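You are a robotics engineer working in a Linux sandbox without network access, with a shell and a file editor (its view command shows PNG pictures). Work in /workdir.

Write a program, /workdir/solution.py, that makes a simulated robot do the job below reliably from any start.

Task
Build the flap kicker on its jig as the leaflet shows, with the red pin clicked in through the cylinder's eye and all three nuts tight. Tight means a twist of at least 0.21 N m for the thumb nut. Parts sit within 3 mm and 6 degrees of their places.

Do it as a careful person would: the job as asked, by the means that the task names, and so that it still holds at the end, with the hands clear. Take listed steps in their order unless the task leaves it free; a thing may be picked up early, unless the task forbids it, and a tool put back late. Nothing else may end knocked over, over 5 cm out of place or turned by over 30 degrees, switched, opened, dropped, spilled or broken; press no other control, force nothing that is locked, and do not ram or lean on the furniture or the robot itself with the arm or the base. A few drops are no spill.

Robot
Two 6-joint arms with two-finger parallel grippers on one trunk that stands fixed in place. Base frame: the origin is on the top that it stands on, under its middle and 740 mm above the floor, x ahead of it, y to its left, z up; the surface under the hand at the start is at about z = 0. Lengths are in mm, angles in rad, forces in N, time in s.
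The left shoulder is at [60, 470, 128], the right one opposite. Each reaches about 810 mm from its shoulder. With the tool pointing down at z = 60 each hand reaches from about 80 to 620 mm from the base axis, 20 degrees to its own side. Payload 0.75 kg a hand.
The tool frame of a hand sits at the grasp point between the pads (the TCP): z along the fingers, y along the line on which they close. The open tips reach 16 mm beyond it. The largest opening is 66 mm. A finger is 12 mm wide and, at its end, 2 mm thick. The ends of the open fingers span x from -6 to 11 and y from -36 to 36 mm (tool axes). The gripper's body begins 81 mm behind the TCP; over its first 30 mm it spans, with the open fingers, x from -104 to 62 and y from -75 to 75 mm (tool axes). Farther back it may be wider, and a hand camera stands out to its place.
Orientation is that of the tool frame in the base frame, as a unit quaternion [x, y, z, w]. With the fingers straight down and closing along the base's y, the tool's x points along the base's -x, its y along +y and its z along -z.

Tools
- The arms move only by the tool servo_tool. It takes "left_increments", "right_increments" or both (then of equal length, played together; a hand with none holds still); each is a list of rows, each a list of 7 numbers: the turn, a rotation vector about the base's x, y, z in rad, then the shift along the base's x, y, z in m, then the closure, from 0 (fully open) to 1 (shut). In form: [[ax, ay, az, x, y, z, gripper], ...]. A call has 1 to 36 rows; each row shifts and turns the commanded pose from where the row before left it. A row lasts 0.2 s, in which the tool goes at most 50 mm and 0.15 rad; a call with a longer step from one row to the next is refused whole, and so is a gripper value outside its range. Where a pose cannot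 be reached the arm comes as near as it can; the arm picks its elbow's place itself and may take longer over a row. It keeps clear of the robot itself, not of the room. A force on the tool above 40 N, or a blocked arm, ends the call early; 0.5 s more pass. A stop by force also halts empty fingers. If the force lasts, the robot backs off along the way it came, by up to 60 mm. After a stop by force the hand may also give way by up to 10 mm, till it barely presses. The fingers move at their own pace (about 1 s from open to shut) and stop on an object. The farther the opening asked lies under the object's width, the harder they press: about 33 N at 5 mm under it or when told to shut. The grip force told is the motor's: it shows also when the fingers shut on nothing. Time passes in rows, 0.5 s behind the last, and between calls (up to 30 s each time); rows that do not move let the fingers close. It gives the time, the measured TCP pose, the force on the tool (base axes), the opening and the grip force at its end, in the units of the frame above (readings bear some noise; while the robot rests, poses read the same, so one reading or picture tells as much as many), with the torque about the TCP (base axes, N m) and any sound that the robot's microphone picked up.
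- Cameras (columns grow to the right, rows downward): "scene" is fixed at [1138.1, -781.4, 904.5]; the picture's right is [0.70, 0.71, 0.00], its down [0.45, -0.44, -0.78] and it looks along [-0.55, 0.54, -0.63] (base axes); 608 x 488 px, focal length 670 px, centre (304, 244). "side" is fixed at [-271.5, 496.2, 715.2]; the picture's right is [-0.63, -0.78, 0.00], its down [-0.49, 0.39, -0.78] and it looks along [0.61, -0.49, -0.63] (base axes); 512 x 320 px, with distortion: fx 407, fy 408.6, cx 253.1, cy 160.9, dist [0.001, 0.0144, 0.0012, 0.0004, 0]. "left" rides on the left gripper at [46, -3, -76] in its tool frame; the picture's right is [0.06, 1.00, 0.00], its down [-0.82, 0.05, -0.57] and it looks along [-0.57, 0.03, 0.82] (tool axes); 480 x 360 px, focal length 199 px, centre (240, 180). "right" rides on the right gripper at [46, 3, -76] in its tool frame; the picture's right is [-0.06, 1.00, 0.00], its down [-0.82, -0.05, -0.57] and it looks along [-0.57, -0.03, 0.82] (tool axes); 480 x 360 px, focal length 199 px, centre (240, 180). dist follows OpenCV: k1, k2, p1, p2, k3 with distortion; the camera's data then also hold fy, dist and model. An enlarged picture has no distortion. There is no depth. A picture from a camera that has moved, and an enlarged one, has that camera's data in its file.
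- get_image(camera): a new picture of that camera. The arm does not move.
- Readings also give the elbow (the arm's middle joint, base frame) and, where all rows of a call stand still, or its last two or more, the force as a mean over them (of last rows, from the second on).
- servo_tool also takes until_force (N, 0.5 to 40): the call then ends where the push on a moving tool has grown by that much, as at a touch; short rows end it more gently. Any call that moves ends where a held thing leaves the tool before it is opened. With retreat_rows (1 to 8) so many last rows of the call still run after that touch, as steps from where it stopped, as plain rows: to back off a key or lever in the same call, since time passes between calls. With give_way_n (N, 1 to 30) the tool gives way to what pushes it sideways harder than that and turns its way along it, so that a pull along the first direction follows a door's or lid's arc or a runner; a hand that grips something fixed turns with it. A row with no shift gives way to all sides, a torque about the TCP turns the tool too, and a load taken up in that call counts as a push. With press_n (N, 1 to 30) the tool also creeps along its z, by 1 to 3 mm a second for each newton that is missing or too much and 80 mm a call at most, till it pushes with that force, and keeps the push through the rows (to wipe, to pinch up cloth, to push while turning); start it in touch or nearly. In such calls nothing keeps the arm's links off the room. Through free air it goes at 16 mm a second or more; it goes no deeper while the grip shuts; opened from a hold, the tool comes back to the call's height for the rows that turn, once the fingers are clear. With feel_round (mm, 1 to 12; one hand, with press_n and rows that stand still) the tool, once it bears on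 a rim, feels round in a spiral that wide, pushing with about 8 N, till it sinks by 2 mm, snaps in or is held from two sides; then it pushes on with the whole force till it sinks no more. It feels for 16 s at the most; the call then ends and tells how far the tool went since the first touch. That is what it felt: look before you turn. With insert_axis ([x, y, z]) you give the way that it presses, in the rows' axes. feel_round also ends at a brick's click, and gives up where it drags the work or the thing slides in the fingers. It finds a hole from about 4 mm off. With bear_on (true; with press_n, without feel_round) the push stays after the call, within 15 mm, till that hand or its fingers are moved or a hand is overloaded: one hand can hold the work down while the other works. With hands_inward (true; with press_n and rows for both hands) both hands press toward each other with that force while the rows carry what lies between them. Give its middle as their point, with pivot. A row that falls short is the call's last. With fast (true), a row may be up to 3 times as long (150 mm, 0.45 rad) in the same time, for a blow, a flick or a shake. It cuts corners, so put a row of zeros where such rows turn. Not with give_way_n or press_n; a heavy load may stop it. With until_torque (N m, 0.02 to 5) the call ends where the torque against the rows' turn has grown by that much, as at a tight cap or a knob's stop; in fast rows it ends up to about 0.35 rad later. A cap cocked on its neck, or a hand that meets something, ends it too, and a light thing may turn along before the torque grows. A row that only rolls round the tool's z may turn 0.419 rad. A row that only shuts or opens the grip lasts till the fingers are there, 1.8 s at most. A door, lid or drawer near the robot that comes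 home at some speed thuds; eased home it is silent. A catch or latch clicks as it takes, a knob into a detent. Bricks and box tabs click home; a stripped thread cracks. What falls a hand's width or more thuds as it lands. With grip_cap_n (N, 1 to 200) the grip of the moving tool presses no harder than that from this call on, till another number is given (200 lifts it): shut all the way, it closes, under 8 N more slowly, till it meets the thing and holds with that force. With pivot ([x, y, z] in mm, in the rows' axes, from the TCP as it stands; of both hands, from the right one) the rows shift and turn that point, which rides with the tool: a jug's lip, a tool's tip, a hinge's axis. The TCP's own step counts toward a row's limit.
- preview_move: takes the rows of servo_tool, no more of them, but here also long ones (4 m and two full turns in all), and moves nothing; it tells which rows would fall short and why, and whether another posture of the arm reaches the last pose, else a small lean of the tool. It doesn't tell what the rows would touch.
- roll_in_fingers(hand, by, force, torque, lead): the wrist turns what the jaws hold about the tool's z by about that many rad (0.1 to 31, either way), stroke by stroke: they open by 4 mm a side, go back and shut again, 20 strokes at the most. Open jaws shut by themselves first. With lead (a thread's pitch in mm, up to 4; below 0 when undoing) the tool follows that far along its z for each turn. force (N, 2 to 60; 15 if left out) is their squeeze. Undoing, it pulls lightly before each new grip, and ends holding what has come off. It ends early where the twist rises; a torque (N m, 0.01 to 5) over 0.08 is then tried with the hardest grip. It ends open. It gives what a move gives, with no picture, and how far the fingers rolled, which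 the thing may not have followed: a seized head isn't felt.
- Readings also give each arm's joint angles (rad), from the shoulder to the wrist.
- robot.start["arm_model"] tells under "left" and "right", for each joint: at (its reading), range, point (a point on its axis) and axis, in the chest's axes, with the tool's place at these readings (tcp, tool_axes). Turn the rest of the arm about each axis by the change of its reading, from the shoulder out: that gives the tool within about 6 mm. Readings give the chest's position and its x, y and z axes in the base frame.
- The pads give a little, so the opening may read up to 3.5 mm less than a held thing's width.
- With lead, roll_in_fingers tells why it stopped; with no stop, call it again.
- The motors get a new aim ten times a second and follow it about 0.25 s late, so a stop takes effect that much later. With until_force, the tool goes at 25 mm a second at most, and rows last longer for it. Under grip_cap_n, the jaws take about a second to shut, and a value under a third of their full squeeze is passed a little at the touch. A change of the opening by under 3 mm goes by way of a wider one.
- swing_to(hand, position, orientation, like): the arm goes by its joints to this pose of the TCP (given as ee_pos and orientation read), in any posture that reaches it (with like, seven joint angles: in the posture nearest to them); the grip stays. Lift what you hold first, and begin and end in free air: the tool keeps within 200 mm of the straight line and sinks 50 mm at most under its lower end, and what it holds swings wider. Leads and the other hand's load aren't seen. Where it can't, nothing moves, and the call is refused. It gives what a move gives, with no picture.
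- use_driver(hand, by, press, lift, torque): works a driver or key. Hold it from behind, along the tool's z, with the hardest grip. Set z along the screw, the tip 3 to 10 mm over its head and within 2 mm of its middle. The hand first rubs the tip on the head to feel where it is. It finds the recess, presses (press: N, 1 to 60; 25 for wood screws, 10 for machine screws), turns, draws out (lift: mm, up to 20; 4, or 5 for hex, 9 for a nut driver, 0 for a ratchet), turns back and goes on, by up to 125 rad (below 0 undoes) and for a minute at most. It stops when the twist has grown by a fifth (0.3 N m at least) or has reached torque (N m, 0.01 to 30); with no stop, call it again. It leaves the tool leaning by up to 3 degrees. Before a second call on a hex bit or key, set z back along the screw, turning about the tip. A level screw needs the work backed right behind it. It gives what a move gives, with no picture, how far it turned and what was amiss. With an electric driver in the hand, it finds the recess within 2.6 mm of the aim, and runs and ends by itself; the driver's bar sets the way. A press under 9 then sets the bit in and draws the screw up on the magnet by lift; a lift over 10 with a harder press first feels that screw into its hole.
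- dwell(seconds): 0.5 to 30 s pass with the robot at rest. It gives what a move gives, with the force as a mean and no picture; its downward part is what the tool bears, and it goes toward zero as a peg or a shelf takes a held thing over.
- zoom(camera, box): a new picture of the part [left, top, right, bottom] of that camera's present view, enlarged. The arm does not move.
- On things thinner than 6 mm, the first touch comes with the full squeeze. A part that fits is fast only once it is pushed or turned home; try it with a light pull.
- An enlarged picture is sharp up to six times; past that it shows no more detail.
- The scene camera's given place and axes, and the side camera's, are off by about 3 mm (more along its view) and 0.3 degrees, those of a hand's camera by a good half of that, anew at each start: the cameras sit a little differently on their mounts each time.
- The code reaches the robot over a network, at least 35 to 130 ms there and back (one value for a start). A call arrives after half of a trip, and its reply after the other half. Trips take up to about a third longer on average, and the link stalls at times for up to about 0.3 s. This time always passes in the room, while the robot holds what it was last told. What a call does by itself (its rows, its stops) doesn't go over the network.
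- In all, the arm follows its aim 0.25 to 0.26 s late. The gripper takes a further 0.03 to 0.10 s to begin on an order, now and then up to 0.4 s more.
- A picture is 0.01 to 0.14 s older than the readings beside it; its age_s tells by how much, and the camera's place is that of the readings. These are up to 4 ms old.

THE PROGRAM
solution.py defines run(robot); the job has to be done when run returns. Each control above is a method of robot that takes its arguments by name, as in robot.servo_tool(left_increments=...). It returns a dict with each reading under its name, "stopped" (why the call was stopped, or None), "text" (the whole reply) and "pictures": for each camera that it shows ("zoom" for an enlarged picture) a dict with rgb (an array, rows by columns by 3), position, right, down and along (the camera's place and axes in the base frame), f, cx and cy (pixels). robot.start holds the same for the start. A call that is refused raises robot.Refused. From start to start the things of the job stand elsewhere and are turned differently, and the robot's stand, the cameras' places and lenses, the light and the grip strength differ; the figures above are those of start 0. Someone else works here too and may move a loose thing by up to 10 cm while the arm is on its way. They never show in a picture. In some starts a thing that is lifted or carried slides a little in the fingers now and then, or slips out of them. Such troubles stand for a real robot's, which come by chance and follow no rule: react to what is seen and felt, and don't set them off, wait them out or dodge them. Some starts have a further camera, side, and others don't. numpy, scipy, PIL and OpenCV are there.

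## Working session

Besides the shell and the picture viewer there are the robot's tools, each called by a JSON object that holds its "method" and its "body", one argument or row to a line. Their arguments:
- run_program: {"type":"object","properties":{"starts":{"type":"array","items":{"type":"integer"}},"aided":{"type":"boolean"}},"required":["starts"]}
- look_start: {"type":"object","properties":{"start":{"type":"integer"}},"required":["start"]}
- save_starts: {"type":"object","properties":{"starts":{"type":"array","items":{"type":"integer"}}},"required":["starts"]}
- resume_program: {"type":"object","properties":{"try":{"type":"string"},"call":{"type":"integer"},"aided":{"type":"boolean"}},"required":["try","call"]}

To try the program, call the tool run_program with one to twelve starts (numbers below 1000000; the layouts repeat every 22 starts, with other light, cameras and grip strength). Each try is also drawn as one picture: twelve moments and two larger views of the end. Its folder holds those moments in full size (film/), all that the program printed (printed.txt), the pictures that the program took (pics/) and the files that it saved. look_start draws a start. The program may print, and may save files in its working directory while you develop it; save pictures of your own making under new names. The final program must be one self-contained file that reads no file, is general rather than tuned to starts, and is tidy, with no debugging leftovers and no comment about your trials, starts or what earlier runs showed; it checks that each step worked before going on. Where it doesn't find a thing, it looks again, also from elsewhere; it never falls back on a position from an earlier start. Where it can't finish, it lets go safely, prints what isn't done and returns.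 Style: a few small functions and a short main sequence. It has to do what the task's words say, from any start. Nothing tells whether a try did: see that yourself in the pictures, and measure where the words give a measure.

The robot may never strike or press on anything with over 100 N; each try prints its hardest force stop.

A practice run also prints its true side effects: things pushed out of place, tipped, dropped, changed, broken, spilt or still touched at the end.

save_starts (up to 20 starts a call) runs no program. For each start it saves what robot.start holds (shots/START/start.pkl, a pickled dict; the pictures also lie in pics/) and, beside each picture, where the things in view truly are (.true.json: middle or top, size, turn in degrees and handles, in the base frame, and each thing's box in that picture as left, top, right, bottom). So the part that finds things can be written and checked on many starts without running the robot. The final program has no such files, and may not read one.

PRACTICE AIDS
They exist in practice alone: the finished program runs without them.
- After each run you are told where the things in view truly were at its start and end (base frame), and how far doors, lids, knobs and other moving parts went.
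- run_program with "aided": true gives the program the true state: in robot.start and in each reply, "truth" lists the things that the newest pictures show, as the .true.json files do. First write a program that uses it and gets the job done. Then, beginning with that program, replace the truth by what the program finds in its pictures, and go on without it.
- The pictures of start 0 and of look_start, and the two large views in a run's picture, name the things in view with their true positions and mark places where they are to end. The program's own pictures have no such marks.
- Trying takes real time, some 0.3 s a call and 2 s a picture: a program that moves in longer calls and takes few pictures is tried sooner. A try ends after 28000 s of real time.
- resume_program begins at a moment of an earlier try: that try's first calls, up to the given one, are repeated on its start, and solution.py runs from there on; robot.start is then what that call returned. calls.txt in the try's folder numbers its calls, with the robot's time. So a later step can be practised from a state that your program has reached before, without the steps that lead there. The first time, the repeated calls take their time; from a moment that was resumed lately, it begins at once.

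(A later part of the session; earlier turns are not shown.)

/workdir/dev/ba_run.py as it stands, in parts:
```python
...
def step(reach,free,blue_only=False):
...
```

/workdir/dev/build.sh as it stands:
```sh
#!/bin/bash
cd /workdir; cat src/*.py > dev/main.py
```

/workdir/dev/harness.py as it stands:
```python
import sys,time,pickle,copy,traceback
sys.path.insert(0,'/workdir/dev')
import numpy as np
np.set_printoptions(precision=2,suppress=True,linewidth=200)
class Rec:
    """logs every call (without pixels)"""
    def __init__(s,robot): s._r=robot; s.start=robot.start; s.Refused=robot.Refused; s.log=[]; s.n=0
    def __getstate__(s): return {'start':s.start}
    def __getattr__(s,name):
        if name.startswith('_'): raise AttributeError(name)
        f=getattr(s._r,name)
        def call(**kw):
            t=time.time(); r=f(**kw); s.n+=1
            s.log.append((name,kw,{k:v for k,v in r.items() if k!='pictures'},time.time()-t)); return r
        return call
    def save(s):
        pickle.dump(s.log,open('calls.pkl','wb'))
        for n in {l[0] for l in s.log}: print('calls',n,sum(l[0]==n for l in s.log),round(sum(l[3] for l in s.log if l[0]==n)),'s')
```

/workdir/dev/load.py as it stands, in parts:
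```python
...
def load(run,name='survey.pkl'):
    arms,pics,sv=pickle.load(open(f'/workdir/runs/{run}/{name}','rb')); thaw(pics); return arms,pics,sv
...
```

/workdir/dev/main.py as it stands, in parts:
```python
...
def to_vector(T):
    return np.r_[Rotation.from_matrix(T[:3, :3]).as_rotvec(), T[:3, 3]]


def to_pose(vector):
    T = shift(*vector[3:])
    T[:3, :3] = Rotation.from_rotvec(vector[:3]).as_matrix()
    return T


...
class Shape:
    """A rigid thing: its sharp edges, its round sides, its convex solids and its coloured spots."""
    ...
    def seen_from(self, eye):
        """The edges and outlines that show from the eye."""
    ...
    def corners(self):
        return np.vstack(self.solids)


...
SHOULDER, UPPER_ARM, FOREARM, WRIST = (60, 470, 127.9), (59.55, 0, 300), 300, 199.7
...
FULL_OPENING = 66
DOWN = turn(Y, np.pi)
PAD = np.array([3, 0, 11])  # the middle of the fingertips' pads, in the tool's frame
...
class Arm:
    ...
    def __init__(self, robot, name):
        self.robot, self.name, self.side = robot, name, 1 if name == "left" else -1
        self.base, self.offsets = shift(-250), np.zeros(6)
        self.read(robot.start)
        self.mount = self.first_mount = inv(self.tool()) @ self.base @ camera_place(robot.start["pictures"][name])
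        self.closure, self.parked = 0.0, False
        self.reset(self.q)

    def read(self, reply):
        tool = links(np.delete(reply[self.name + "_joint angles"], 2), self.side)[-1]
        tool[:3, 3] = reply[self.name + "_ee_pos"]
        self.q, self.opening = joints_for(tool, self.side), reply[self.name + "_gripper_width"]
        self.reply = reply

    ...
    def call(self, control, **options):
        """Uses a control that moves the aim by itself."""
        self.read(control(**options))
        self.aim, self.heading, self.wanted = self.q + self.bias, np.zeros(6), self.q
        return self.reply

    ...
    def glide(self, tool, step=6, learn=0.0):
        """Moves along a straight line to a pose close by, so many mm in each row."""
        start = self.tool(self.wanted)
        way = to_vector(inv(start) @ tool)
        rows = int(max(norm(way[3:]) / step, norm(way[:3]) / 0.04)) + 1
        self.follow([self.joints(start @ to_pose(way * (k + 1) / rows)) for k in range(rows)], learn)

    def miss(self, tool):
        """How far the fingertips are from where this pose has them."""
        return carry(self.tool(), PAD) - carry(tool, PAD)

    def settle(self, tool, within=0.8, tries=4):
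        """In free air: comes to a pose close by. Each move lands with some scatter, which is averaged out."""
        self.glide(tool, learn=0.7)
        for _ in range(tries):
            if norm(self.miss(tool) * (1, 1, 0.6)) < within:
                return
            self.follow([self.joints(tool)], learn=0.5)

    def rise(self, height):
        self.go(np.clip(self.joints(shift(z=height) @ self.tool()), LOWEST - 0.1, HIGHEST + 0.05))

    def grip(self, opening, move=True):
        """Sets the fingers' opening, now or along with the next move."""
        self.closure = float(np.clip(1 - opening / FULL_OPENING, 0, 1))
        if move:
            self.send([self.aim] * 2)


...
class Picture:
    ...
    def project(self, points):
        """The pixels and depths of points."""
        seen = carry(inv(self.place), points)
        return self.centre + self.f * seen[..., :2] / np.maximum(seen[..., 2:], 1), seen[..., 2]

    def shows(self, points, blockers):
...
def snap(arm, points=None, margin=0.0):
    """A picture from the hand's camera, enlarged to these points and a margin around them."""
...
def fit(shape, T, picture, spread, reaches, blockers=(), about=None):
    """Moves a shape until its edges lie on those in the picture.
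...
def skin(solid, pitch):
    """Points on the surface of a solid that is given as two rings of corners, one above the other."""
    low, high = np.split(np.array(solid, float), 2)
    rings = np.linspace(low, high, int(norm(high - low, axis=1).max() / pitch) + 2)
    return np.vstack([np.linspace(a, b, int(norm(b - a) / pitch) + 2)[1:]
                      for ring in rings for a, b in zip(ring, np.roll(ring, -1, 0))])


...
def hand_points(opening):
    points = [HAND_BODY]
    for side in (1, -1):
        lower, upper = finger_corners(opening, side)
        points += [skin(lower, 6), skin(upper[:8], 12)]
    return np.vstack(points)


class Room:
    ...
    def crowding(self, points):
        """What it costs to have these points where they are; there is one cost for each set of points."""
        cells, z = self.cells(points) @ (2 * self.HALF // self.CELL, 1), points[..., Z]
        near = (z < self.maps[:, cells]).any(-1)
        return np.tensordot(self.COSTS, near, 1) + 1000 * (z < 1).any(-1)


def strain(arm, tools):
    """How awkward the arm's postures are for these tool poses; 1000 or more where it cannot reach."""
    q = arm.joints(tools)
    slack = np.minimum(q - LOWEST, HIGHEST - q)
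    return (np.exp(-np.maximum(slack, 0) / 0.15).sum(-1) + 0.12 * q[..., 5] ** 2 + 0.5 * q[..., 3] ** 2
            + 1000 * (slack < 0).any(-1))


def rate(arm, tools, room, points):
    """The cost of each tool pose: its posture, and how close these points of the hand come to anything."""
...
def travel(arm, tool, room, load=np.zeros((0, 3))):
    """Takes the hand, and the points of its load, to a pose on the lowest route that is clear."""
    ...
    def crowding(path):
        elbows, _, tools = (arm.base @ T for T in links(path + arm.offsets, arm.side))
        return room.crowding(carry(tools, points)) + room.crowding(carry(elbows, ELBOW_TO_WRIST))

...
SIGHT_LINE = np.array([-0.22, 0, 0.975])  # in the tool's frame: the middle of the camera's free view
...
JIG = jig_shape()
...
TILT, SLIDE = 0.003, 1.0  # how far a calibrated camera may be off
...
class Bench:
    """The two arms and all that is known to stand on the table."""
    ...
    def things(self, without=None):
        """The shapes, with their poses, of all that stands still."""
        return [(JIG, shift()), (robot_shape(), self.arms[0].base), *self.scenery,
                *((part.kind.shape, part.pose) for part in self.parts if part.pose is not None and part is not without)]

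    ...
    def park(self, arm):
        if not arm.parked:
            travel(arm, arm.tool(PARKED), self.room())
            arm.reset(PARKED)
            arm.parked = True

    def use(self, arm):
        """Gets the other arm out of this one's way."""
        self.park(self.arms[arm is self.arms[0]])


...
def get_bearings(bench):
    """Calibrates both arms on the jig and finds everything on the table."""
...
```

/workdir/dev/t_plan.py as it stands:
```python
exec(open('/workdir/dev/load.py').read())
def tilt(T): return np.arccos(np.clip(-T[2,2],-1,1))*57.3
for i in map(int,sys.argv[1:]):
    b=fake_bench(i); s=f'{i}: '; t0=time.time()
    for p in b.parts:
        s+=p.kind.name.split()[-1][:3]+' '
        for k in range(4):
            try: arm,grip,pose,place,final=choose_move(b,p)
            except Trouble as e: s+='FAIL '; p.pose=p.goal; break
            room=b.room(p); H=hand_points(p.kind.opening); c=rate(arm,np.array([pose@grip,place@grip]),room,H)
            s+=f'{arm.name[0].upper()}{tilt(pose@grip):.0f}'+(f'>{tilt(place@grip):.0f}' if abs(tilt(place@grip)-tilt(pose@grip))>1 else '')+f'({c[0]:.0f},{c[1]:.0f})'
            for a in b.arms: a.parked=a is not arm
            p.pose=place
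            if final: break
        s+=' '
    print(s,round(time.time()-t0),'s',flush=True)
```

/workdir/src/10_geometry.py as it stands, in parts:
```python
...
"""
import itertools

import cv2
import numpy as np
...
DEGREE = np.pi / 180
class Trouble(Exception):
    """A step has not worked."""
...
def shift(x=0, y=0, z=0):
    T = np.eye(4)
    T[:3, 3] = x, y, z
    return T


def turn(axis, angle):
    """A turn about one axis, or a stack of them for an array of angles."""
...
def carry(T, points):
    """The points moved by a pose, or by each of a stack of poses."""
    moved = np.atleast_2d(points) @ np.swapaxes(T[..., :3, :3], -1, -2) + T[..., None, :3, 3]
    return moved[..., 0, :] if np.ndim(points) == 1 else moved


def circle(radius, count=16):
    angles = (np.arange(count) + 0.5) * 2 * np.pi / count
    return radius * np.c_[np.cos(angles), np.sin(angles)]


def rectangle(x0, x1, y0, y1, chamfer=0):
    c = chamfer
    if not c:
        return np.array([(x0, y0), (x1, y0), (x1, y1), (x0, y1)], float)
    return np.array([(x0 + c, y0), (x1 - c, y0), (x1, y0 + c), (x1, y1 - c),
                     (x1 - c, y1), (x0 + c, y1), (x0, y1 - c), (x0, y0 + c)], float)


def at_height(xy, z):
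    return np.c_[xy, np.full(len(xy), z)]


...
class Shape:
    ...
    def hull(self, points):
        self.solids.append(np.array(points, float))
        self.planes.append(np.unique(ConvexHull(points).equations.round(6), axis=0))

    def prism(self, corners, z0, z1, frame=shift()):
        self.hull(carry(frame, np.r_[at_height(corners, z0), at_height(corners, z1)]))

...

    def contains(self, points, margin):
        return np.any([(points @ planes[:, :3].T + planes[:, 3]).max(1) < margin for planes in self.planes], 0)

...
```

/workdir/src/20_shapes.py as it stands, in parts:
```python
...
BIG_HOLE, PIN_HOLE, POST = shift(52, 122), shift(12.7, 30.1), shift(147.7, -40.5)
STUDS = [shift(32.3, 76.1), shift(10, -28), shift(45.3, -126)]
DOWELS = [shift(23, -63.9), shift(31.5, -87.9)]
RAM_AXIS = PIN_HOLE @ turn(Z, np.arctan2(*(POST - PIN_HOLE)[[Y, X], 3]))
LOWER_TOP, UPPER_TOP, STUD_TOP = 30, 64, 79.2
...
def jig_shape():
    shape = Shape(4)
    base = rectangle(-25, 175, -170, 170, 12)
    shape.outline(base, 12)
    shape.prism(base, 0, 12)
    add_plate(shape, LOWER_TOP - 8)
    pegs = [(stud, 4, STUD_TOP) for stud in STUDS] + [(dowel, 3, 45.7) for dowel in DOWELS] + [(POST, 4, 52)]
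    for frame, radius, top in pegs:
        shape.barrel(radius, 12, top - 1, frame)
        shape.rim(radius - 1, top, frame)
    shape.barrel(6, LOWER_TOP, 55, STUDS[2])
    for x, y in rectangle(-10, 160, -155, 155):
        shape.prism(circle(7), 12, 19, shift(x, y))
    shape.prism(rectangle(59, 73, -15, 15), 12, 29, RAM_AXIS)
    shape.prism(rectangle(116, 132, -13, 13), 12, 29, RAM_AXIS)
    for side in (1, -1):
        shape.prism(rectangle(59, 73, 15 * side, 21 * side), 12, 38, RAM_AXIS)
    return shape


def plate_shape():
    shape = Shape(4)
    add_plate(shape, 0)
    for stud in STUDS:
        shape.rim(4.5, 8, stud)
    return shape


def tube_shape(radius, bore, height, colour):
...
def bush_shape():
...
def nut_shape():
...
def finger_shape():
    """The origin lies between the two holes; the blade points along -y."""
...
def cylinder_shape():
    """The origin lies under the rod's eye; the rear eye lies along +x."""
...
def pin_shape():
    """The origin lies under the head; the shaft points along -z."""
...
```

View /workdir/start0/pics/000_scene.png

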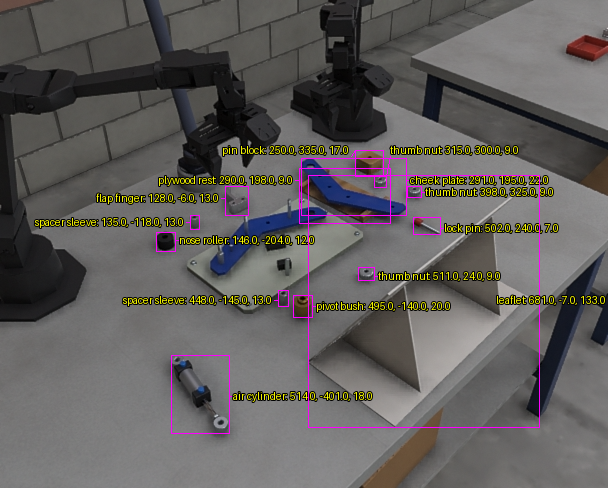

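```bash
cd /workdir; python3 - <<'E'
import re
p='src/20_shapes.py'; s=open(p).read()
s=s.replace("""    for x, y in rectangle(-10, 160, -155, 155):
        shape.prism(circle(7), 12, 19, shift(x, y))
""","""    for x, y in rectangle(-10.5, 160.5, -155, 155):
        shape.prism(circle(4.8, 8), 12, 17, shift(x, y))
""")
open(p,'w').write(s)
p='src/10_geometry.py'; s=open(p).read()
s=s.replace("""    def contains(self, points, margin):""","""    def include(self, other, T):
        self.edges = np.r_[self.edges, np.c_[carry(T, other.edges[:, :3]), other.edges[:, 3:] @ T[:3, :3].T]]
        self.barrels += [(*size, T @ frame) for *size, frame in other.barrels]
        for solid in other.solids:
            self.hull(carry(T, solid))

    def contains(self, points, margin):""")
s=s.replace("import itertools\n","import itertools\nfrom collections import namedtuple\n")
open(p,'w').write(s)
E
cat > src/65_parts.py <<'E'
# ---------------------------------------------------------------- the parts

Grip = namedtuple("Grip", "tool width cost")  # the tool's pose in the part's frame, and the width it closes on


def opening_for(width):
    return min(FULL_OPENING, width + 15)


def grips_on(middle, width, across=(0, 180), rolls=(0,), pad=PAD, cost=0.0):
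    """The fingers close on the point middle, along the part's y axis once that is turned by across."""
    return [Grip(shift(*middle) @ turn(Z, heading * DEGREE) @ turn(X, roll * DEGREE) @ turn(Y, pitch * DEGREE)
                 @ DOWN @ shift(*np.negative(pad)), width, cost)
            for heading in across for roll in rolls for pitch in range(-180, 180, 5)]


class Kind:
    """A kind of part: how it may rest, how it is recognised, and how it may be gripped."""

    def __init__(self, name, shape, rests, yaw_step, least_score, grips, round=False):
        self.name, self.shape, self.rests, self.least_score = name, shape, rests, least_score
        self.yaw_step, self.round = yaw_step, round
        self.symmetries = turn(Z, np.arange(0, 360, 15 if round else 360) * DEGREE)
        self.skin = np.vstack([skin(solid, 8) for solid in shape.solids])
        self.middle = (self.skin.min(0) + self.skin.max(0)) / 2
        self.hands = {grip.width: hand_points(opening_for(grip.width)) for grip in grips[::72]}
        self.grips = [grip for grip in grips if not shape.contains(carry(grip.tool, self.hands[grip.width]), 2).any()]

    def yaws(self, rest):
        return [0] if self.round and abs(rest[Z, Z]) > 0.9 else range(0, 360, self.yaw_step)


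def lying(radius, middle):
    return shift(z=radius) @ turn(Y, np.pi / 2) @ shift(z=-middle)


PLATE = Kind("top plate", plate_shape(), [shift(), shift(z=18)], 2, 1.0,
             grips_on((0, 0, 4.5), 57, (90, 270)) + grips_on((0, 0, 7.5), 57, (90, 270), cost=4))
CYLINDER = Kind("cylinder", cylinder_shape(), [shift()], 3, 0.92, grips_on((96, 0, 14), 26, rolls=(-15, -8, 0, 8, 15)))
BUSH = Kind("bush", bush_shape(), [shift()], 10, 0.95, grips_on((0, 0, 22), 34, [0]), round=True)
FINGER = Kind("flap finger", finger_shape(), [shift()], 6, 1.05,
              grips_on((0, -24, 13), 7.7, (90, 270)) + grips_on((0, 0, 15), 43.4, (90, 270), cost=1)
              + grips_on((14.5, 0, 17), 17.5, cost=2) + grips_on((-14.5, 0, 17), 17.5, cost=2))
PIN = Kind("pin", pin_shape(), [shift(z=9) @ turn(Y, 83 * DEGREE)], 8, 0.75, grips_on((0, 0, 10), 18, [0]), round=True)
ROLLER = Kind("roller", tube_shape(18, 6.5, 25, "dark"), [shift()], 10, 1.0, grips_on((0, 0, 13), 36, [0]), round=True)
NUT = Kind("nut", nut_shape(), [shift()], 10, 1.15, grips_on((0, 0, 11), 29.4, [0], pad=(0.5, 0, 9.5)), round=True)
SLEEVE = Kind("sleeve", tube_shape(9.5, 4.5, 26, "grey"), [shift()], 10, 1.05, grips_on((0, 0, 14), 19, [0]), round=True)
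KINDS = [PLATE, CYLINDER, BUSH, FINGER, PIN, ROLLER, NUT, SLEEVE]
FINGER_PLACE = (DOWELS[0] + DOWELS[1]) / 2 @ turn(Z, np.arctan2(*(DOWELS[1] - DOWELS[0])[[Y, X], 3]))


class Part:
    """One part: where it belongs, how far above that it first meets the assembly, and where it is."""

    def __init__(self, kind, place, height, entry):
        self.kind, self.goal, self.entry = kind, place @ shift(z=height), entry
        self.pose, self.fitted = None, False


def leaflet_steps():
    """The parts in the leaflet's order."""
    return [Part(BUSH, BIG_HOLE, 23, 7),
            *(Part(SLEEVE, stud, LOWER_TOP, STUD_TOP - LOWER_TOP) for stud in STUDS[:2]),
            Part(ROLLER, STUDS[2], LOWER_TOP, STUD_TOP - LOWER_TOP),
            Part(FINGER, FINGER_PLACE, LOWER_TOP, 15.7),
            Part(CYLINDER, RAM_AXIS, 29, 15),
            Part(PLATE, shift(), UPPER_TOP - 8, STUD_TOP - UPPER_TOP + 8),
            Part(PIN, PIN_HOLE, UPPER_TOP, 46),
            *(Part(NUT, stud, UPPER_TOP, STUD_TOP - UPPER_TOP) for stud in STUDS)]


E
cat > src/75_grips.py <<'E'
# ---------------------------------------------------------------- choosing grips

STAND_OFF, HOVER = 55, 20  # how far from a grip, and how high over a part's entry, the hand stops to look
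RELAY_COST = 7
Move = namedtuple("Move", "arm grip pose place final")  # a part goes from pose to place: its goal, or a relay


def grip_costs(arm, kind, pose, room, lift, lean=66):
    """For each grip on a part at this pose: its cost, and the part's pose as turned to suit it best."""
    poses = pose @ kind.symmetries
    tools, widths, costs = (np.array(column) for column in zip(*kind.grips))
    tools = poses[:, None] @ tools
    tilt = np.arccos(np.clip(-tools[..., Z, Z], -1, 1)) / DEGREE
    some = (tilt < lean) & (abs(tools[..., Z, Y]) < 0.3)
    some[some] = (strain(arm, shift(z=lift) @ tools[some]) < 1000) & (strain(arm, tools[some] @ shift(z=-STAND_OFF)) < 1000)
    slant = 1 + tools[..., Z, :3] @ SIGHT_LINE
    cost = costs / 2 + (tilt / 28) ** 2 + 20 * tools[..., Z, Y] ** 2 + 5 * slant ** 2 + 1e4 * ~some
    for width, hand in kind.hands.items():
        cost[some & (widths == width)] += rate(arm, tools[some & (widths == width)], room, hand)
    return cost.min(0), poses[cost.argmin(0)]


def relay_places(bench, part, room):
    """Free places on the table where a part may be set down to be taken anew."""
    kind, base = part.kind, bench.arms[0].base
    spots = carry(base, at_height(np.mgrid[100:500:20, -300:301:20].reshape(2, -1).T, 0))
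    far = np.max([norm(spots - carry(base, np.multiply(SHOULDER, (1, side, 0))), axis=1) for side in (1, -1)], 0)
    spots = spots[np.argsort(far + 0.1 * norm(spots - part.goal[:3, 3], axis=1))]
    rest = kind.rests[0]
    rest = shift(*-carry(rest, kind.middle)[:2]) @ rest
    places = []
    for yaw in kind.yaws(rest)[::max(1, 45 // kind.yaw_step)]:
        poses = np.array([shift(*spot) for spot in spots]) @ turn(Z, yaw * DEGREE) @ rest
        poses = poses[room.crowding(carry(poses, kind.skin) + (0, 0, 2)) < 0.5]
        while len(poses) and len(places) < 400:
            places.append(poses[0])
            poses = poses[norm(poses[:, :2, 3] - poses[0, :2, 3], axis=1) > 45]
    places.sort(key=lambda T: norm(spots - T[:3, 3] * (1, 1, 0), axis=1).argmin())
    return places[:12 if len(kind.yaws(rest)) == 1 else 30]


def choose_move(bench, part):
    """The cheapest way to bring a part to its goal, or nearer to that."""
    kind, room, options = part.kind, bench.room(without=part), []
    takes = [grip_costs(arm, kind, part.pose, room, 40) for arm in bench.arms]
    fits = [grip_costs(arm, kind, part.goal, room, part.entry + HOVER, 3 if kind is NUT else 66) for arm in bench.arms]

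    def consider(puts, extra, final):
        for arm, (take, poses), (put, places) in zip(bench.arms, takes, puts):
            best = (take + put).argmin()
            cost = take[best] + put[best] + extra + 0.5 * arm.parked
            options.append((cost, Move(arm, kind.grips[best], poses[best], places[best], final)))

    consider(fits, 0, True)
    if min(cost for cost, _ in options) > RELAY_COST + 2:
        for place in relay_places(bench, part, room):
            there = [grip_costs(arm, kind, place, room, 40) for arm in bench.arms]
            consider(there, RELAY_COST + min((again[0] + fit[0]).min() for again, fit in zip(there, fits)), False)
    cost, move = min(options, key=lambda option: option[0])
    if cost >= 1000:
        raise Trouble(f"no hand can bring the {kind.name} to its place")
    return move


E
sed -i 's/room=b.room(p); H=hand_points(p.kind.opening); c=rate(arm,np.array(\[pose@grip,place@grip\]),room,H)/room=b.room(p); H=p.kind.hands[grip.width]; w=grip.width; grip=grip.tool; c=rate(arm,np.array([pose@grip,place@grip]),room,H); s+=f"w{w:.0f}" if p.kind is FINGER else ""/' dev/t_plan.py
dev/build.sh; export OMP_NUM_THREADS=1; (python3 dev/t_plan.py 0 1 2 3 4 5 6 7 8 9 > /tmp/a.txt & python3 dev/t_plan.py 10 11 12 13 14 15 16 17 18 19 > /tmp/b.txt; wait); cat /tmp/a.txt /tmp/b.txt | sed 's/([0-4],[0-4])//g'
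```

```text
0: bus R10 sle R5 sle R0 rol R0 fin w8R0 cyl R0 pla L0 pin L28>55(0,7) nut L15L0 nut L0R0 nut L0R0  11 s
1: bus R0 sle R5 sle R5 rol R5 fin w8R0 cyl R0 pla L10 pin L38>45(0,7) nut L25L0 nut R0 nut L5R0  7 s
2: bus R10 sle R0 sle R5 rol R5 fin w8R5 cyl R0 pla L0 pin L23>60(3,7) nut L0 nut L0R0 nut L0R0  7 s
3: bus L0 sle L0 sle R0 rol R5 fin w18R5 cyl R13 pla L0 pin L38>45(0,7) nut L0 nut L0 nut L0R0  6 s
4: bus L5 sle R0 sle R0 rol R0 fin w8R5 cyl R0 pla L0 pin L2L28>55(1,7) nut L0 nut L5R0 nut L0R0  9 s
5: bus R0 sle R5 sle R5 rol R0 fin w18R0 cyl R0 pla L10 pin L33>50(1,7) nut L0 nut R0 nut L15R0  5 s
6: bus L0 sle L0 sle R0 rol R5 fin w8R0 cyl R13 pla L0(7,1) pin L38>45(1,7) nut L0 nut L0 nut L0R0  5 s
7: bus R10 sle R0 sle R0 rol R0 fin w8R0 cyl R0 pla L0 pin L33>50(1,7) nut L0 nut L5R0 nut L0R0  8 s
8: bus R10 sle R0 sle R0 rol R10 fin w8R0 cyl R0 pla L5 pin L33>50(1,7) nut L0 nut L5R0 nut L10R0  7 s
9: bus L5 sle R10 sle R0 rol R5 fin w8R0 cyl R0 pla L0 pin L33>50(0,7) nut L0 nut L0R0 nut L0R0  9 s
10: bus R35 sle L5 sle R0 rol R5 fin w8R0 cyl R8 pla L0(6,1) pin L38>45(0,7) nut L0 nut L20L0 nut L10R0  9 s
11: bus R35 sle R25 sle R0 rol R0 fin w8R10 cyl L8 pla L0 pin R28>55(2,7) nut L0(6,2) nut L0 nut L0R0  6 s
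12: bus R35 sle R25 sle R0 rol R0 fin w8L0 cyl R8 pla L0 pin R33>50(1,7) nut L0 nut L0 nut L0R0  7 s
13: bus R10 sle R5 sle R0 rol R5 fin w18R5(7,1) cyl R0 pla L0 pin R23>60(1,7) nut L15L0 nut L0R0 nut L5R0  9 s
14: bus R10 sle R0 sle R0 rol R0 fin w8R20 cyl R0 pla L0 pin L38>45(1,7) nut L0 nut L0R0 nut L0R0  7 s
15: bus R10 sle R0 sle R5 rol R0 fin w8R0 cyl R0 pla L0 pin L38>45(1,7) nut L0 nut L5R0 nut R0  6 s
16: bus R0 sle R0 sle R0 rol R5 fin w8R0 cyl R0 pla L10 pin L33>50(1,7) nut L0 nut L0R0 nut L5R0  6 s
17: bus R10 sle R0 sle R5 rol R0 fin w8R5 cyl R0 pla L5 pin L33>50(1,7) nut L20L0 nut R0 nut L0R0  7 s
18: bus R0 sle R0 sle R0 rol R0 fin w8R5 cyl R5 pla R15 pin L38>45(2,7) nut L0R0 nut L0R0 nut L5R0  10 s
19: bus R35 sle R25 sle R0 rol R0 fin w8R0 cyl R8 pla L0 pin L33>50(2,7) nut L0 nut L5L0 nut L0R0  8 s
```

```bash
cd /workdir; cat > src/78_look.py <<'E'
# ---------------------------------------------------------------- looking closely

def look(arm, shape, T, spread, about, others, tries=(), region=None):
    """Finds a shape near this pose in a close picture; gives its pose and the share of its edges that were found.

    The fit also starts from two poses aside in each of the directions named by tries.
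    """
    picture = snap(arm, carry(T, shape.corners()) if region is None else region, 12)
    steps = [np.zeros(6)] + [sign * np.diag(spread)[k] for k in tries for sign in (1, -1)]
    fits = [fit(shape, about @ to_pose(step) @ inv(about) @ T, picture, spread, (3, 2.5, 2, 1.2, 0.7, 0.5),
                [(picture.gripper, picture.tool), *others], about)[:2] for step in steps]
    return fits[np.argmax([found - 0.02 * step.any() for (_, found), step in zip(fits, steps)])]


def see_loose(bench, arm, part, pose):
    """Where a part lies that should be near this pose."""
    about = shift(*carry(pose, part.kind.middle))
    pose, found = look(arm, part.kind.shape, pose, (0.003, 0.003, 0.06, 4, 4, 0.8), about, bench.things(part), (3, 4))
    if found < 0.45:
        part.pose = None
        raise Trouble(f"the {part.kind.name} is not where it was")
    return pose


def see_held(arm, part, held):
    """The part's pose in the tool's frame, which may have changed from held."""
    tool = arm.tool()
    pose, found = look(arm, part.kind.shape, tool @ held, (0.015, 0.07, 0.015, 2, 0.3, 2), tool @ shift(*PAD), [], (1, 3, 5))
    if found < 0.4:
        raise Trouble(f"the {part.kind.name} is not in the fingers as it should be")
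    return inv(tool) @ pose


def see_assembly(bench, arm, place, others):
    """The pose at which the jig and the parts on it show from here; it tells the arm's remaining error."""
    shape = Shape()
    for other, T in [(JIG, shift())] + [(part.kind.shape, part.pose) for part in bench.parts if part.fitted]:
        shape.include(other, T)
    region = carry(place, at_height(circle(70), 0))
    pose, found = look(arm, shape, shift(), [TILT] * 3 + [1.2] * 3, place, others, region=region)
    return pose if found > 0.3 else shift()


def search(bench, part):
    """Looks for a part that is not where it was: first around that place, then all over the table."""
    raise Trouble("search")


E
cat > src/80_handling.py <<'E'
# ---------------------------------------------------------------- handling

def pick(bench, part, move):
    """Takes a part up; gives its pose in the tool's frame."""
    arm, grip = move.arm, move.grip
    bench.use(arm)
    arm.grip(FULL_OPENING, move=False)
    travel(arm, move.pose @ grip.tool @ shift(z=-STAND_OFF), bench.room())
    part.pose = see_loose(bench, arm, part, move.pose)
    tool = part.pose @ grip.tool
    arm.grip(opening_for(grip.width), move=False)
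    arm.glide(tool @ shift(z=-22), 10, learn=0.7)
    arm.settle(tool, within=1.2, tries=2)
    x, _, z = carry(inv(arm.tool()) @ tool, PAD) - PAD
    arm.grip(0)
    if not -4.5 < arm.opening - grip.width < 2.5:
        raise Trouble(f"the fingers did not close on the {part.kind.name}")
    part.pose = None
    arm.rise(35)
    return shift(x, 0, z) @ inv(grip.tool)


def lower(arm, seat, start, end):
    """Lowers the hand toward a pose, from one height above it to another, until it is held up; gives its height."""
    for height in np.linspace(start, end, int(np.ceil((start - end) / 14)) + 1)[1:]:
        arm.glide(shift(z=height) @ seat, 3)
        reached = arm.miss(seat)[Z]
        if reached > height + 4.5:
            break
    return reached


def release(arm, grip):
    """Opens the fingers and backs away."""
    arm.grip(min(FULL_OPENING, grip.width + 11))
    arm.wanted = arm.q
    arm.glide(arm.tool() @ shift(z=-STAND_OFF), 10, learn=1)


def set_down(bench, part, move, held):
    arm = move.arm
    travel(arm, shift(z=30) @ move.place @ inv(held), bench.room(), carry(held, part.kind.skin))
    held = see_held(arm, part, held)
    seat = move.place @ inv(held)
    arm.glide(shift(z=10) @ seat, learn=0.7)
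    lower(arm, seat, 10, -2)
    part.pose = arm.tool() @ held
    part.pose = shift(*(part.pose - move.place)[:2, 3]) @ move.place
    release(arm, move.grip)


def insert(bench, part, move, held):
    """Brings a held part over its place and lowers it home."""
    arm, kind = move.arm, part.kind
    travel(arm, shift(z=part.entry + HOVER) @ move.place @ inv(held), bench.room(), carry(held, kind.skin))
    for _ in range(5):
        held = see_held(arm, part, held)
        seat = see_assembly(bench, arm, move.place, [(kind.shape, arm.tool() @ held)]) @ move.place @ inv(held)
        arm.settle(shift(z=part.entry + 4) @ seat, within=0.7)
        if kind is NUT:
            lower(arm, seat, part.entry + 4, part.entry - 6)
            return tighten(arm)
        if lower(arm, seat, part.entry + 4, part.entry - 8) < part.entry - 3.5 and lower(arm, seat, part.entry - 8, -3) < 2.5:
            return
        arm.glide(shift(z=part.entry + 10) @ seat, 4)
    raise Trouble(f"the {kind.name} does not go in")


def tighten(arm):
    for _ in range(5):
        reply = arm.call(arm.robot.roll_in_fingers, hand=arm.name, by=31, torque=0.35, lead=1.25)
        print([line for line in reply["text"].splitlines() if "joint" not in line and "right_" not in line and "left_" not in line and "chest" not in line], reply["stopped"], arm.tool()[:3, 3])
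        if reply["stopped"]:
            break


def fit_part(bench, part):
    for _ in range(4):
        move = choose_move(bench, part)
        held = pick(bench, part, move)
        if move.final:
            insert(bench, part, move, held)
            release(move.arm, move.grip)
            part.pose, part.fitted = part.goal, True
            return
        set_down(bench, part, move, held)


E
cat > src/90_run.py <<'E'
def run(robot):
    bench = Bench(robot)
    get_bearings(bench)
    for part in bench.parts:
        fit_part(bench, part)
    for arm in bench.arms:
        bench.park(arm)
E
cat > dev/spy.py <<'E'
"""dev instrumentation: detailed log into log.txt, overlays into v/, checkpoints into ck/"""
import sys,os; sys.path.insert(0,'/workdir/dev')
from harness import *
import main
from main import *
S=type('S',(),{})()
def L(*a): print(f'[{S.robot.n} t{S.t:.0f}]',*a,file=S.f,flush=True)
def vec(T): v=to_vector(T); return f'rot {(v[:3]/DEGREE).round(2)} xyz {v[3:].round(2)}'
def overlay(p,shape,T,blockers):
    im=np.clip(p.rgb,0,255).astype(np.uint8).copy()
    e=shape.seen_from(carry(inv(T),p.place[:3,3])); P=carry(T,e[:,:3]); P=P[p.shows(P,blockers)]
    for u in p.project(P)[0]: cv2.circle(im,(int((u[0]-.5)*16),int((u[1]-.5)*16)),9,(255,255,0),-1,cv2.LINE_AA,4)
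    return im
def wrap(obj,name,after=None,before=None):
    f=getattr(obj,name)
    def g(*a,**k):
        if before: before(*a,**k)
        r=f(*a,**k)
        if after: after(r,*a,**k)
        return r
    setattr(obj,name,g)
def install(robot,base=0):
    robot=Rec(robot); robot.n=base; S.robot=robot; S.t=0; S.f=open('log.txt','w'); S.pics=[]; S.looks=[]
    def a_snap(r,*a,**k): S.pic=r
    wrap(main,'snap',a_snap)
    def a_look(r,arm,shape,T,spread,about,others,*a,**k):
        who=sys._getframe(2).f_code.co_name; p=S.pic
        L(who,f'found {r[1]:.2f}',vec(inv(about)@r[0]@inv(T)@about))
        cv2.imwrite(f'v{robot.n:04d}_{who}.jpg',overlay(p,shape,r[0],[(p.gripper,p.tool),*others])[...,::-1],[1,92])
        S.looks.append(dict(n=robot.n,who=who,rgb=np.clip(p.rgb,0,255).round().astype(np.uint8),q=p.q,arm=arm.name,opening=arm.opening,f=p.f,centre=p.centre,place=p.place,tool=p.tool,T=T,out=r,about=about,spread=spread,part=getattr(S,'part',None)))
    wrap(main,'look',a_look)
    def a_read(r,arm,reply):
        S.t=reply['t']
        extra={k:v for k,v in reply.items() if not k.startswith(('left_','right_','chest','pictures','text','truth','arm_model')) and k!='t' and v is not None and 'joints allow' not in k}
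        if extra: L('reply',extra)
    wrap(Arm,'read',a_read)
    def a_glide(r,arm,tool,*a,**k): L(' ',sys._getframe(2).f_code.co_name,'glide miss',arm.miss(tool).round(1),'z',round(arm.tool()[2,3],1),'F',np.round(arm.reply[arm.name+'_contact_force']))
    wrap(Arm,'glide',a_glide)
    wrap(Arm,'settle',lambda r,arm,tool,*a,**k: L('  settled',arm.miss(tool).round(1)))
    wrap(Arm,'grip',lambda r,arm,o,move=True: move and L('  grip',o,'->',arm.opening,arm.reply[arm.name+'_grasp_force']))
    def tilt(T): return round(np.arccos(np.clip(-T[2,2],-1,1))/DEGREE)
    wrap(main,'choose_move',lambda m,b,p: L('MOVE',p.kind.name,m.arm.name,'w',m.grip.width,'tilt',tilt(m.pose@m.grip.tool),tilt(m.place@m.grip.tool),m.pose[:3,3].round(),m.place[:3,3].round(),m.final))
    def b_fit(bench,part):
        S.part=bench.parts.index(part); checkpoint(bench,S.part)
    wrap(main,'fit_part',before=b_fit)
    ti=Trouble.__init__
    def init(s,*a): ti(s,*a); L('TROUBLE',*a)
    Trouble.__init__=init
    return robot
def checkpoint(bench,k):
    rs=[a.robot for a in bench.arms]
    for a in bench.arms: a.robot=None; a.reply={k:v for k,v in a.reply.items() if k!='pictures'}
    pickle.dump(dict(arms=bench.arms,scenery=bench.scenery,parts=[(p.pose,p.fitted) for p in bench.parts],n=S.robot.n,start={'pictures':{h:{k:v for k,v in d.items() if k!='rgb'} for h,d in S.robot.start['pictures'].items()}}),open(f'ck{k}.pkl','wb'))
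    for a,r in zip(bench.arms,rs): a.robot=r
    L('CHECKPOINT',k)
def restore(robot,path):
    d=pickle.load(open(path,'rb')); b=Bench.__new__(Bench); b.arms,b.scenery,b.parts=d['arms'],d['scenery'],leaflet_steps()
    for p,(T,f) in zip(b.parts,d['parts']): p.pose,p.fitted=T,f
    if robot is not None:
        robot.n=d['n']; robot.start=dict(robot.start,**d['start'])
    for a in b.arms: a.robot=robot
    return b
def finish():
    pickle.dump(S.robot.log,open('calls.pkl','wb')); pickle.dump(S.looks,open('looks.pkl','wb')); print('calls',S.robot.n,'t',S.t)
E
cat > solution.py <<'E'
import sys; sys.path.insert(0,'/workdir/dev')
from spy import *
def run(robot):
    robot=install(robot)
    try: main.run(robot)
    except Exception: print(traceback.format_exc()[-500:])
    finish()
E
dev/build.sh; python3 -c "
import sys; sys.path.insert(0,'dev'); import spy"
```

```text
(no output)
```

{"method": "run_program", "body": {
  "starts": [0,2,3]
}}

```text
start 0: the program ran to its end; ended at 203 s after 122 calls; force stops 0; side effects: kick spacer is still touched; picture: runs/015_start0/film.png
truly, at the start (base frame, mm): spacer sleeve middle [448.0, -145.0, 13.0], turned 173.0 degrees; spacer sleeve middle [135.0, -118.0, 13.0], turned -51.0 degrees; pivot bush middle [495.0, -140.0, 20.0], turned 172.0 degrees; flap finger middle [128.0, -6.0, 13.0], turned -96.0 degrees; nose roller middle [146.0, -204.0, 12.0], turned 41.0 degrees; air cylinder middle [514.0, -401.0, 18.0], turned 169.0 degrees; cheek plate middle [291.0, 195.0, 22.0], turned 4.0 degrees; lock pin middle [502.0, 240.0, 7.0], turned -80.0 degrees; thumb nut middle [511.0, 24.0, 9.0], turned 174.0 degrees; thumb nut middle [398.0, 325.0, 9.0], turned -69.0 degrees; thumb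 nut middle [315.0, 300.0, 9.0], turned -60.0 degrees; plywood rest middle [290.0, 198.0, 9.0], turned -86.0 degrees; pin block middle [250.0, 335.0, 17.0], turned -90.0 degrees; leaflet middle [681.0, -7.0, 133.0], turned -89.0 degrees
truly, at the end (base frame, mm): spacer sleeve middle [288.0, 28.0, 101.0], turned -122.0 degrees; spacer sleeve middle [135.0, -118.0, 13.0], turned -51.0 degrees; pivot bush middle [307.0, 72.0, 43.0], turned -142.0 degrees; flap finger middle [128.0, -6.0, 13.0], turned -96.0 degrees; nose roller middle [146.0, -204.0, 12.0], turned 41.0 degrees; air cylinder middle [514.0, -401.0, 18.0], turned 169.0 degrees; cheek plate middle [291.0, 195.0, 22.0], turned 4.0 degrees; lock pin middle [502.0, 240.0, 7.0], turned -80.0 degrees; thumb nut middle [511.0, 24.0, 9.0], turned 174.0 degrees; thumb nut middle [398.0, 325.0, 9.0], turned -69.0 degrees; thumb nut middle [315.0, 300.0, 9.0], turned -60.0 degrees; plywood rest middle [290.0, 198.0, 9.0], turned -86.0 degrees; pin block middle [250.0, 335.0, 17.0], turned -90.0 degrees; leaflet middle [681.0, -7.0, 133.0], turned -89.0 degrees
", line 5, in run
    try: main.run(robot)
         ~~~~~~~~^^^^^^^
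  File "/workdir/dev/main.py", line 1256, in run
    fit_part(bench, part)
    ~~~~~~~~^^^^^^^^^^^^^
  File "/workdir/dev/spy.py", line 18, in g
    r=f(*a,**k)
  File "/workdir/dev/main.py", line 1245, in fit_part
    insert(bench, part, move, held)
    ~~~~~~^^^^^^^^^^^^^^^^^^^^^^^^^
  File "/workdir/dev/main.py", line 1229, in insert
    raise Trouble(f"the {kind.name} does not go in")
main.Trouble: the sleeve does not go in

calls 122 t 202.5

start 2: the program ran to its end; ended at 317 s after 186 calls; force stops 0; side effects: none; picture: runs/015_start2/film.png
truly, at the start (base frame, mm): spacer sleeve middle [382.0, -291.0, 13.0], turned 121.0 degrees; spacer sleeve middle [196.0, -478.0, 13.0], turned -4.0 degrees; pivot bush middle [450.0, -157.0, 20.0], turned 83.0 degrees; flap finger middle [194.0, -257.0, 13.0], turned -8.0 degrees; nose roller middle [210.0, -104.0, 12.0], turned 32.0 degrees; air cylinder middle [367.0, -416.0, 18.0], turned -111.0 degrees; cheek plate middle [276.0, 221.0, 22.0], turned 2.0 degrees; lock pin middle [310.0, 414.0, 7.0], turned 3.0 degrees; thumb nut middle [85.0, 70.0, 9.0], turned 142.0 degrees; thumb nut middle [497.0, 384.0, 9.0], turned -30.0 degrees; thumb nut middle [524.0, 295.0, 9.0], turned -15.0 degrees; plywood rest middle [276.0, 224.0, 9.0], turned -88.0 degrees; pin block middle [250.0, 335.0, 17.0], turned -90.0 degrees; leaflet middle [629.0, 7.0, 133.0], turned -87.0 degrees
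truly, at the end (base frame, mm): spacer sleeve middle [265.0, -78.0, 43.0], turned 105.0 degrees; spacer sleeve middle [287.0, 27.0, 43.0], turned -30.0 degrees; pivot bush middle [307.0, 73.0, 43.0], turned 128.0 degrees; flap finger middle [256.0, -136.0, 43.0], turned -70.0 degrees; nose roller middle [301.0, -176.0, 42.0], turned 93.0 degrees; air cylinder middle [394.0, -430.0, 14.0], turned -108.0 degrees; cheek plate middle [276.0, 221.0, 22.0], turned 2.0 degrees; lock pin middle [310.0, 414.0, 7.0], turned 3.0 degrees; thumb nut middle [85.0, 70.0, 9.0], turned 142.0 degrees; thumb nut middle [497.0, 384.0, 9.0], turned -30.0 degrees; thumb nut middle [524.0, 295.0, 9.0], turned -15.0 degrees; pin block middle [250.0, 335.0, 17.0], turned -90.0 degrees; plywood rest middle [276.0, 224.0, 9.0], turned -88.0 degrees
learn)
    ~~~~~~~~~~~^^^^^^^^^^^^^^^^^^^^^^^^^^^^^^^^^^^^^^^^^^^^^^^^^^^^^^^^^^^^^^^^^^^^^^^^^^^^^^^^^^^^^^^^^^^^^^^^^^^^
  File "/workdir/dev/main.py", line 452, in follow
    self.send(aims)
    ~~~~~~~~~^^^^^^
  File "/workdir/dev/main.py", line 442, in send
    raise Trouble(f"the {self.name} arm was stopped: {reply['stopped'] or 'out of reach'}")
main.Trouble: the right arm was stopped: stopped in row 1 (right hand): the held thing left the tool; the commanded pose is now the measured one

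calls 186 t 316.7

start 3: the program ran to its end; ended at 450 s after 309 calls; force stops 0; side effects: kick pin is still touched; picture: runs/015_start3/film.png
truly, at the start (base frame, mm): spacer sleeve middle [146.0, 21.0, 13.0], turned -172.0 degrees; spacer sleeve middle [58.0, -276.0, 13.0], turned 93.0 degrees; pivot bush middle [181.0, -73.0, 20.0], turned 18.0 degrees; flap finger middle [142.0, 105.0, 13.0], turned -104.0 degrees; nose roller middle [181.0, -288.0, 12.0], turned -143.0 degrees; air cylinder middle [373.0, -212.0, 18.0], turned -90.0 degrees; cheek plate middle [386.0, 273.0, 22.0], turned 0.0 degrees; lock pin middle [319.0, 444.0, 7.0], turned 152.0 degrees; thumb nut middle [107.0, 189.0, 9.0], turned -151.0 degrees; thumb nut middle [206.0, 178.0, 9.0], turned -29.0 degrees; thumb nut middle [483.0, 142.0, 9.0], turned 161.0 degrees; plywood rest middle [386.0, 276.0, 9.0], turned -90.0 degrees; leaflet middle [651.0, -22.0, 133.0], turned -83.0 degrees; pin block middle [250.0, 435.0, 17.0], turned -90.0 degrees
truly, at the end (base frame, mm): spacer sleeve middle [265.0, 22.0, 43.0], turned -171.0 degrees; spacer sleeve middle [288.0, 126.0, 43.0], turned -135.0 degrees; pivot bush middle [307.0, 172.0, 43.0], turned -29.0 degrees; flap finger middle [255.0, -35.0, 43.0], turned -71.0 degrees; nose roller middle [300.0, -77.0, 42.0], turned -141.0 degrees; air cylinder middle [337.0, 44.0, 47.0], turned -28.0 degrees; cheek plate middle [282.0, 51.0, 60.0], turned -90.0 degrees; lock pin middle [267.0, 81.0, 104.0], turned 111.0 degrees; thumb nut middle [107.0, 189.0, 9.0], turned -151.0 degrees; thumb nut middle [206.0, 178.0, 9.0], turned -29.0 degrees; thumb nut middle [483.0, 142.0, 9.0], turned 161.0 degrees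; plywood rest middle [386.0, 276.0, 9.0], turned -90.0 degrees; pin block middle [250.0, 435.0, 17.0], turned -90.0 degrees; leaflet middle [651.0, -22.0, 133.0], turned -83.0 degrees
.py", line 5, in run
    try: main.run(robot)
         ~~~~~~~~^^^^^^^
  File "/workdir/dev/main.py", line 1256, in run
    fit_part(bench, part)
    ~~~~~~~~^^^^^^^^^^^^^
  File "/workdir/dev/spy.py", line 18, in g
    r=f(*a,**k)
  File "/workdir/dev/main.py", line 1245, in fit_part
    insert(bench, part, move, held)
    ~~~~~~^^^^^^^^^^^^^^^^^^^^^^^^^
  File "/workdir/dev/main.py", line 1229, in insert
    raise Trouble(f"the {kind.name} does not go in")
main.Trouble: the pin does not go in

calls 309 t 449.8
```

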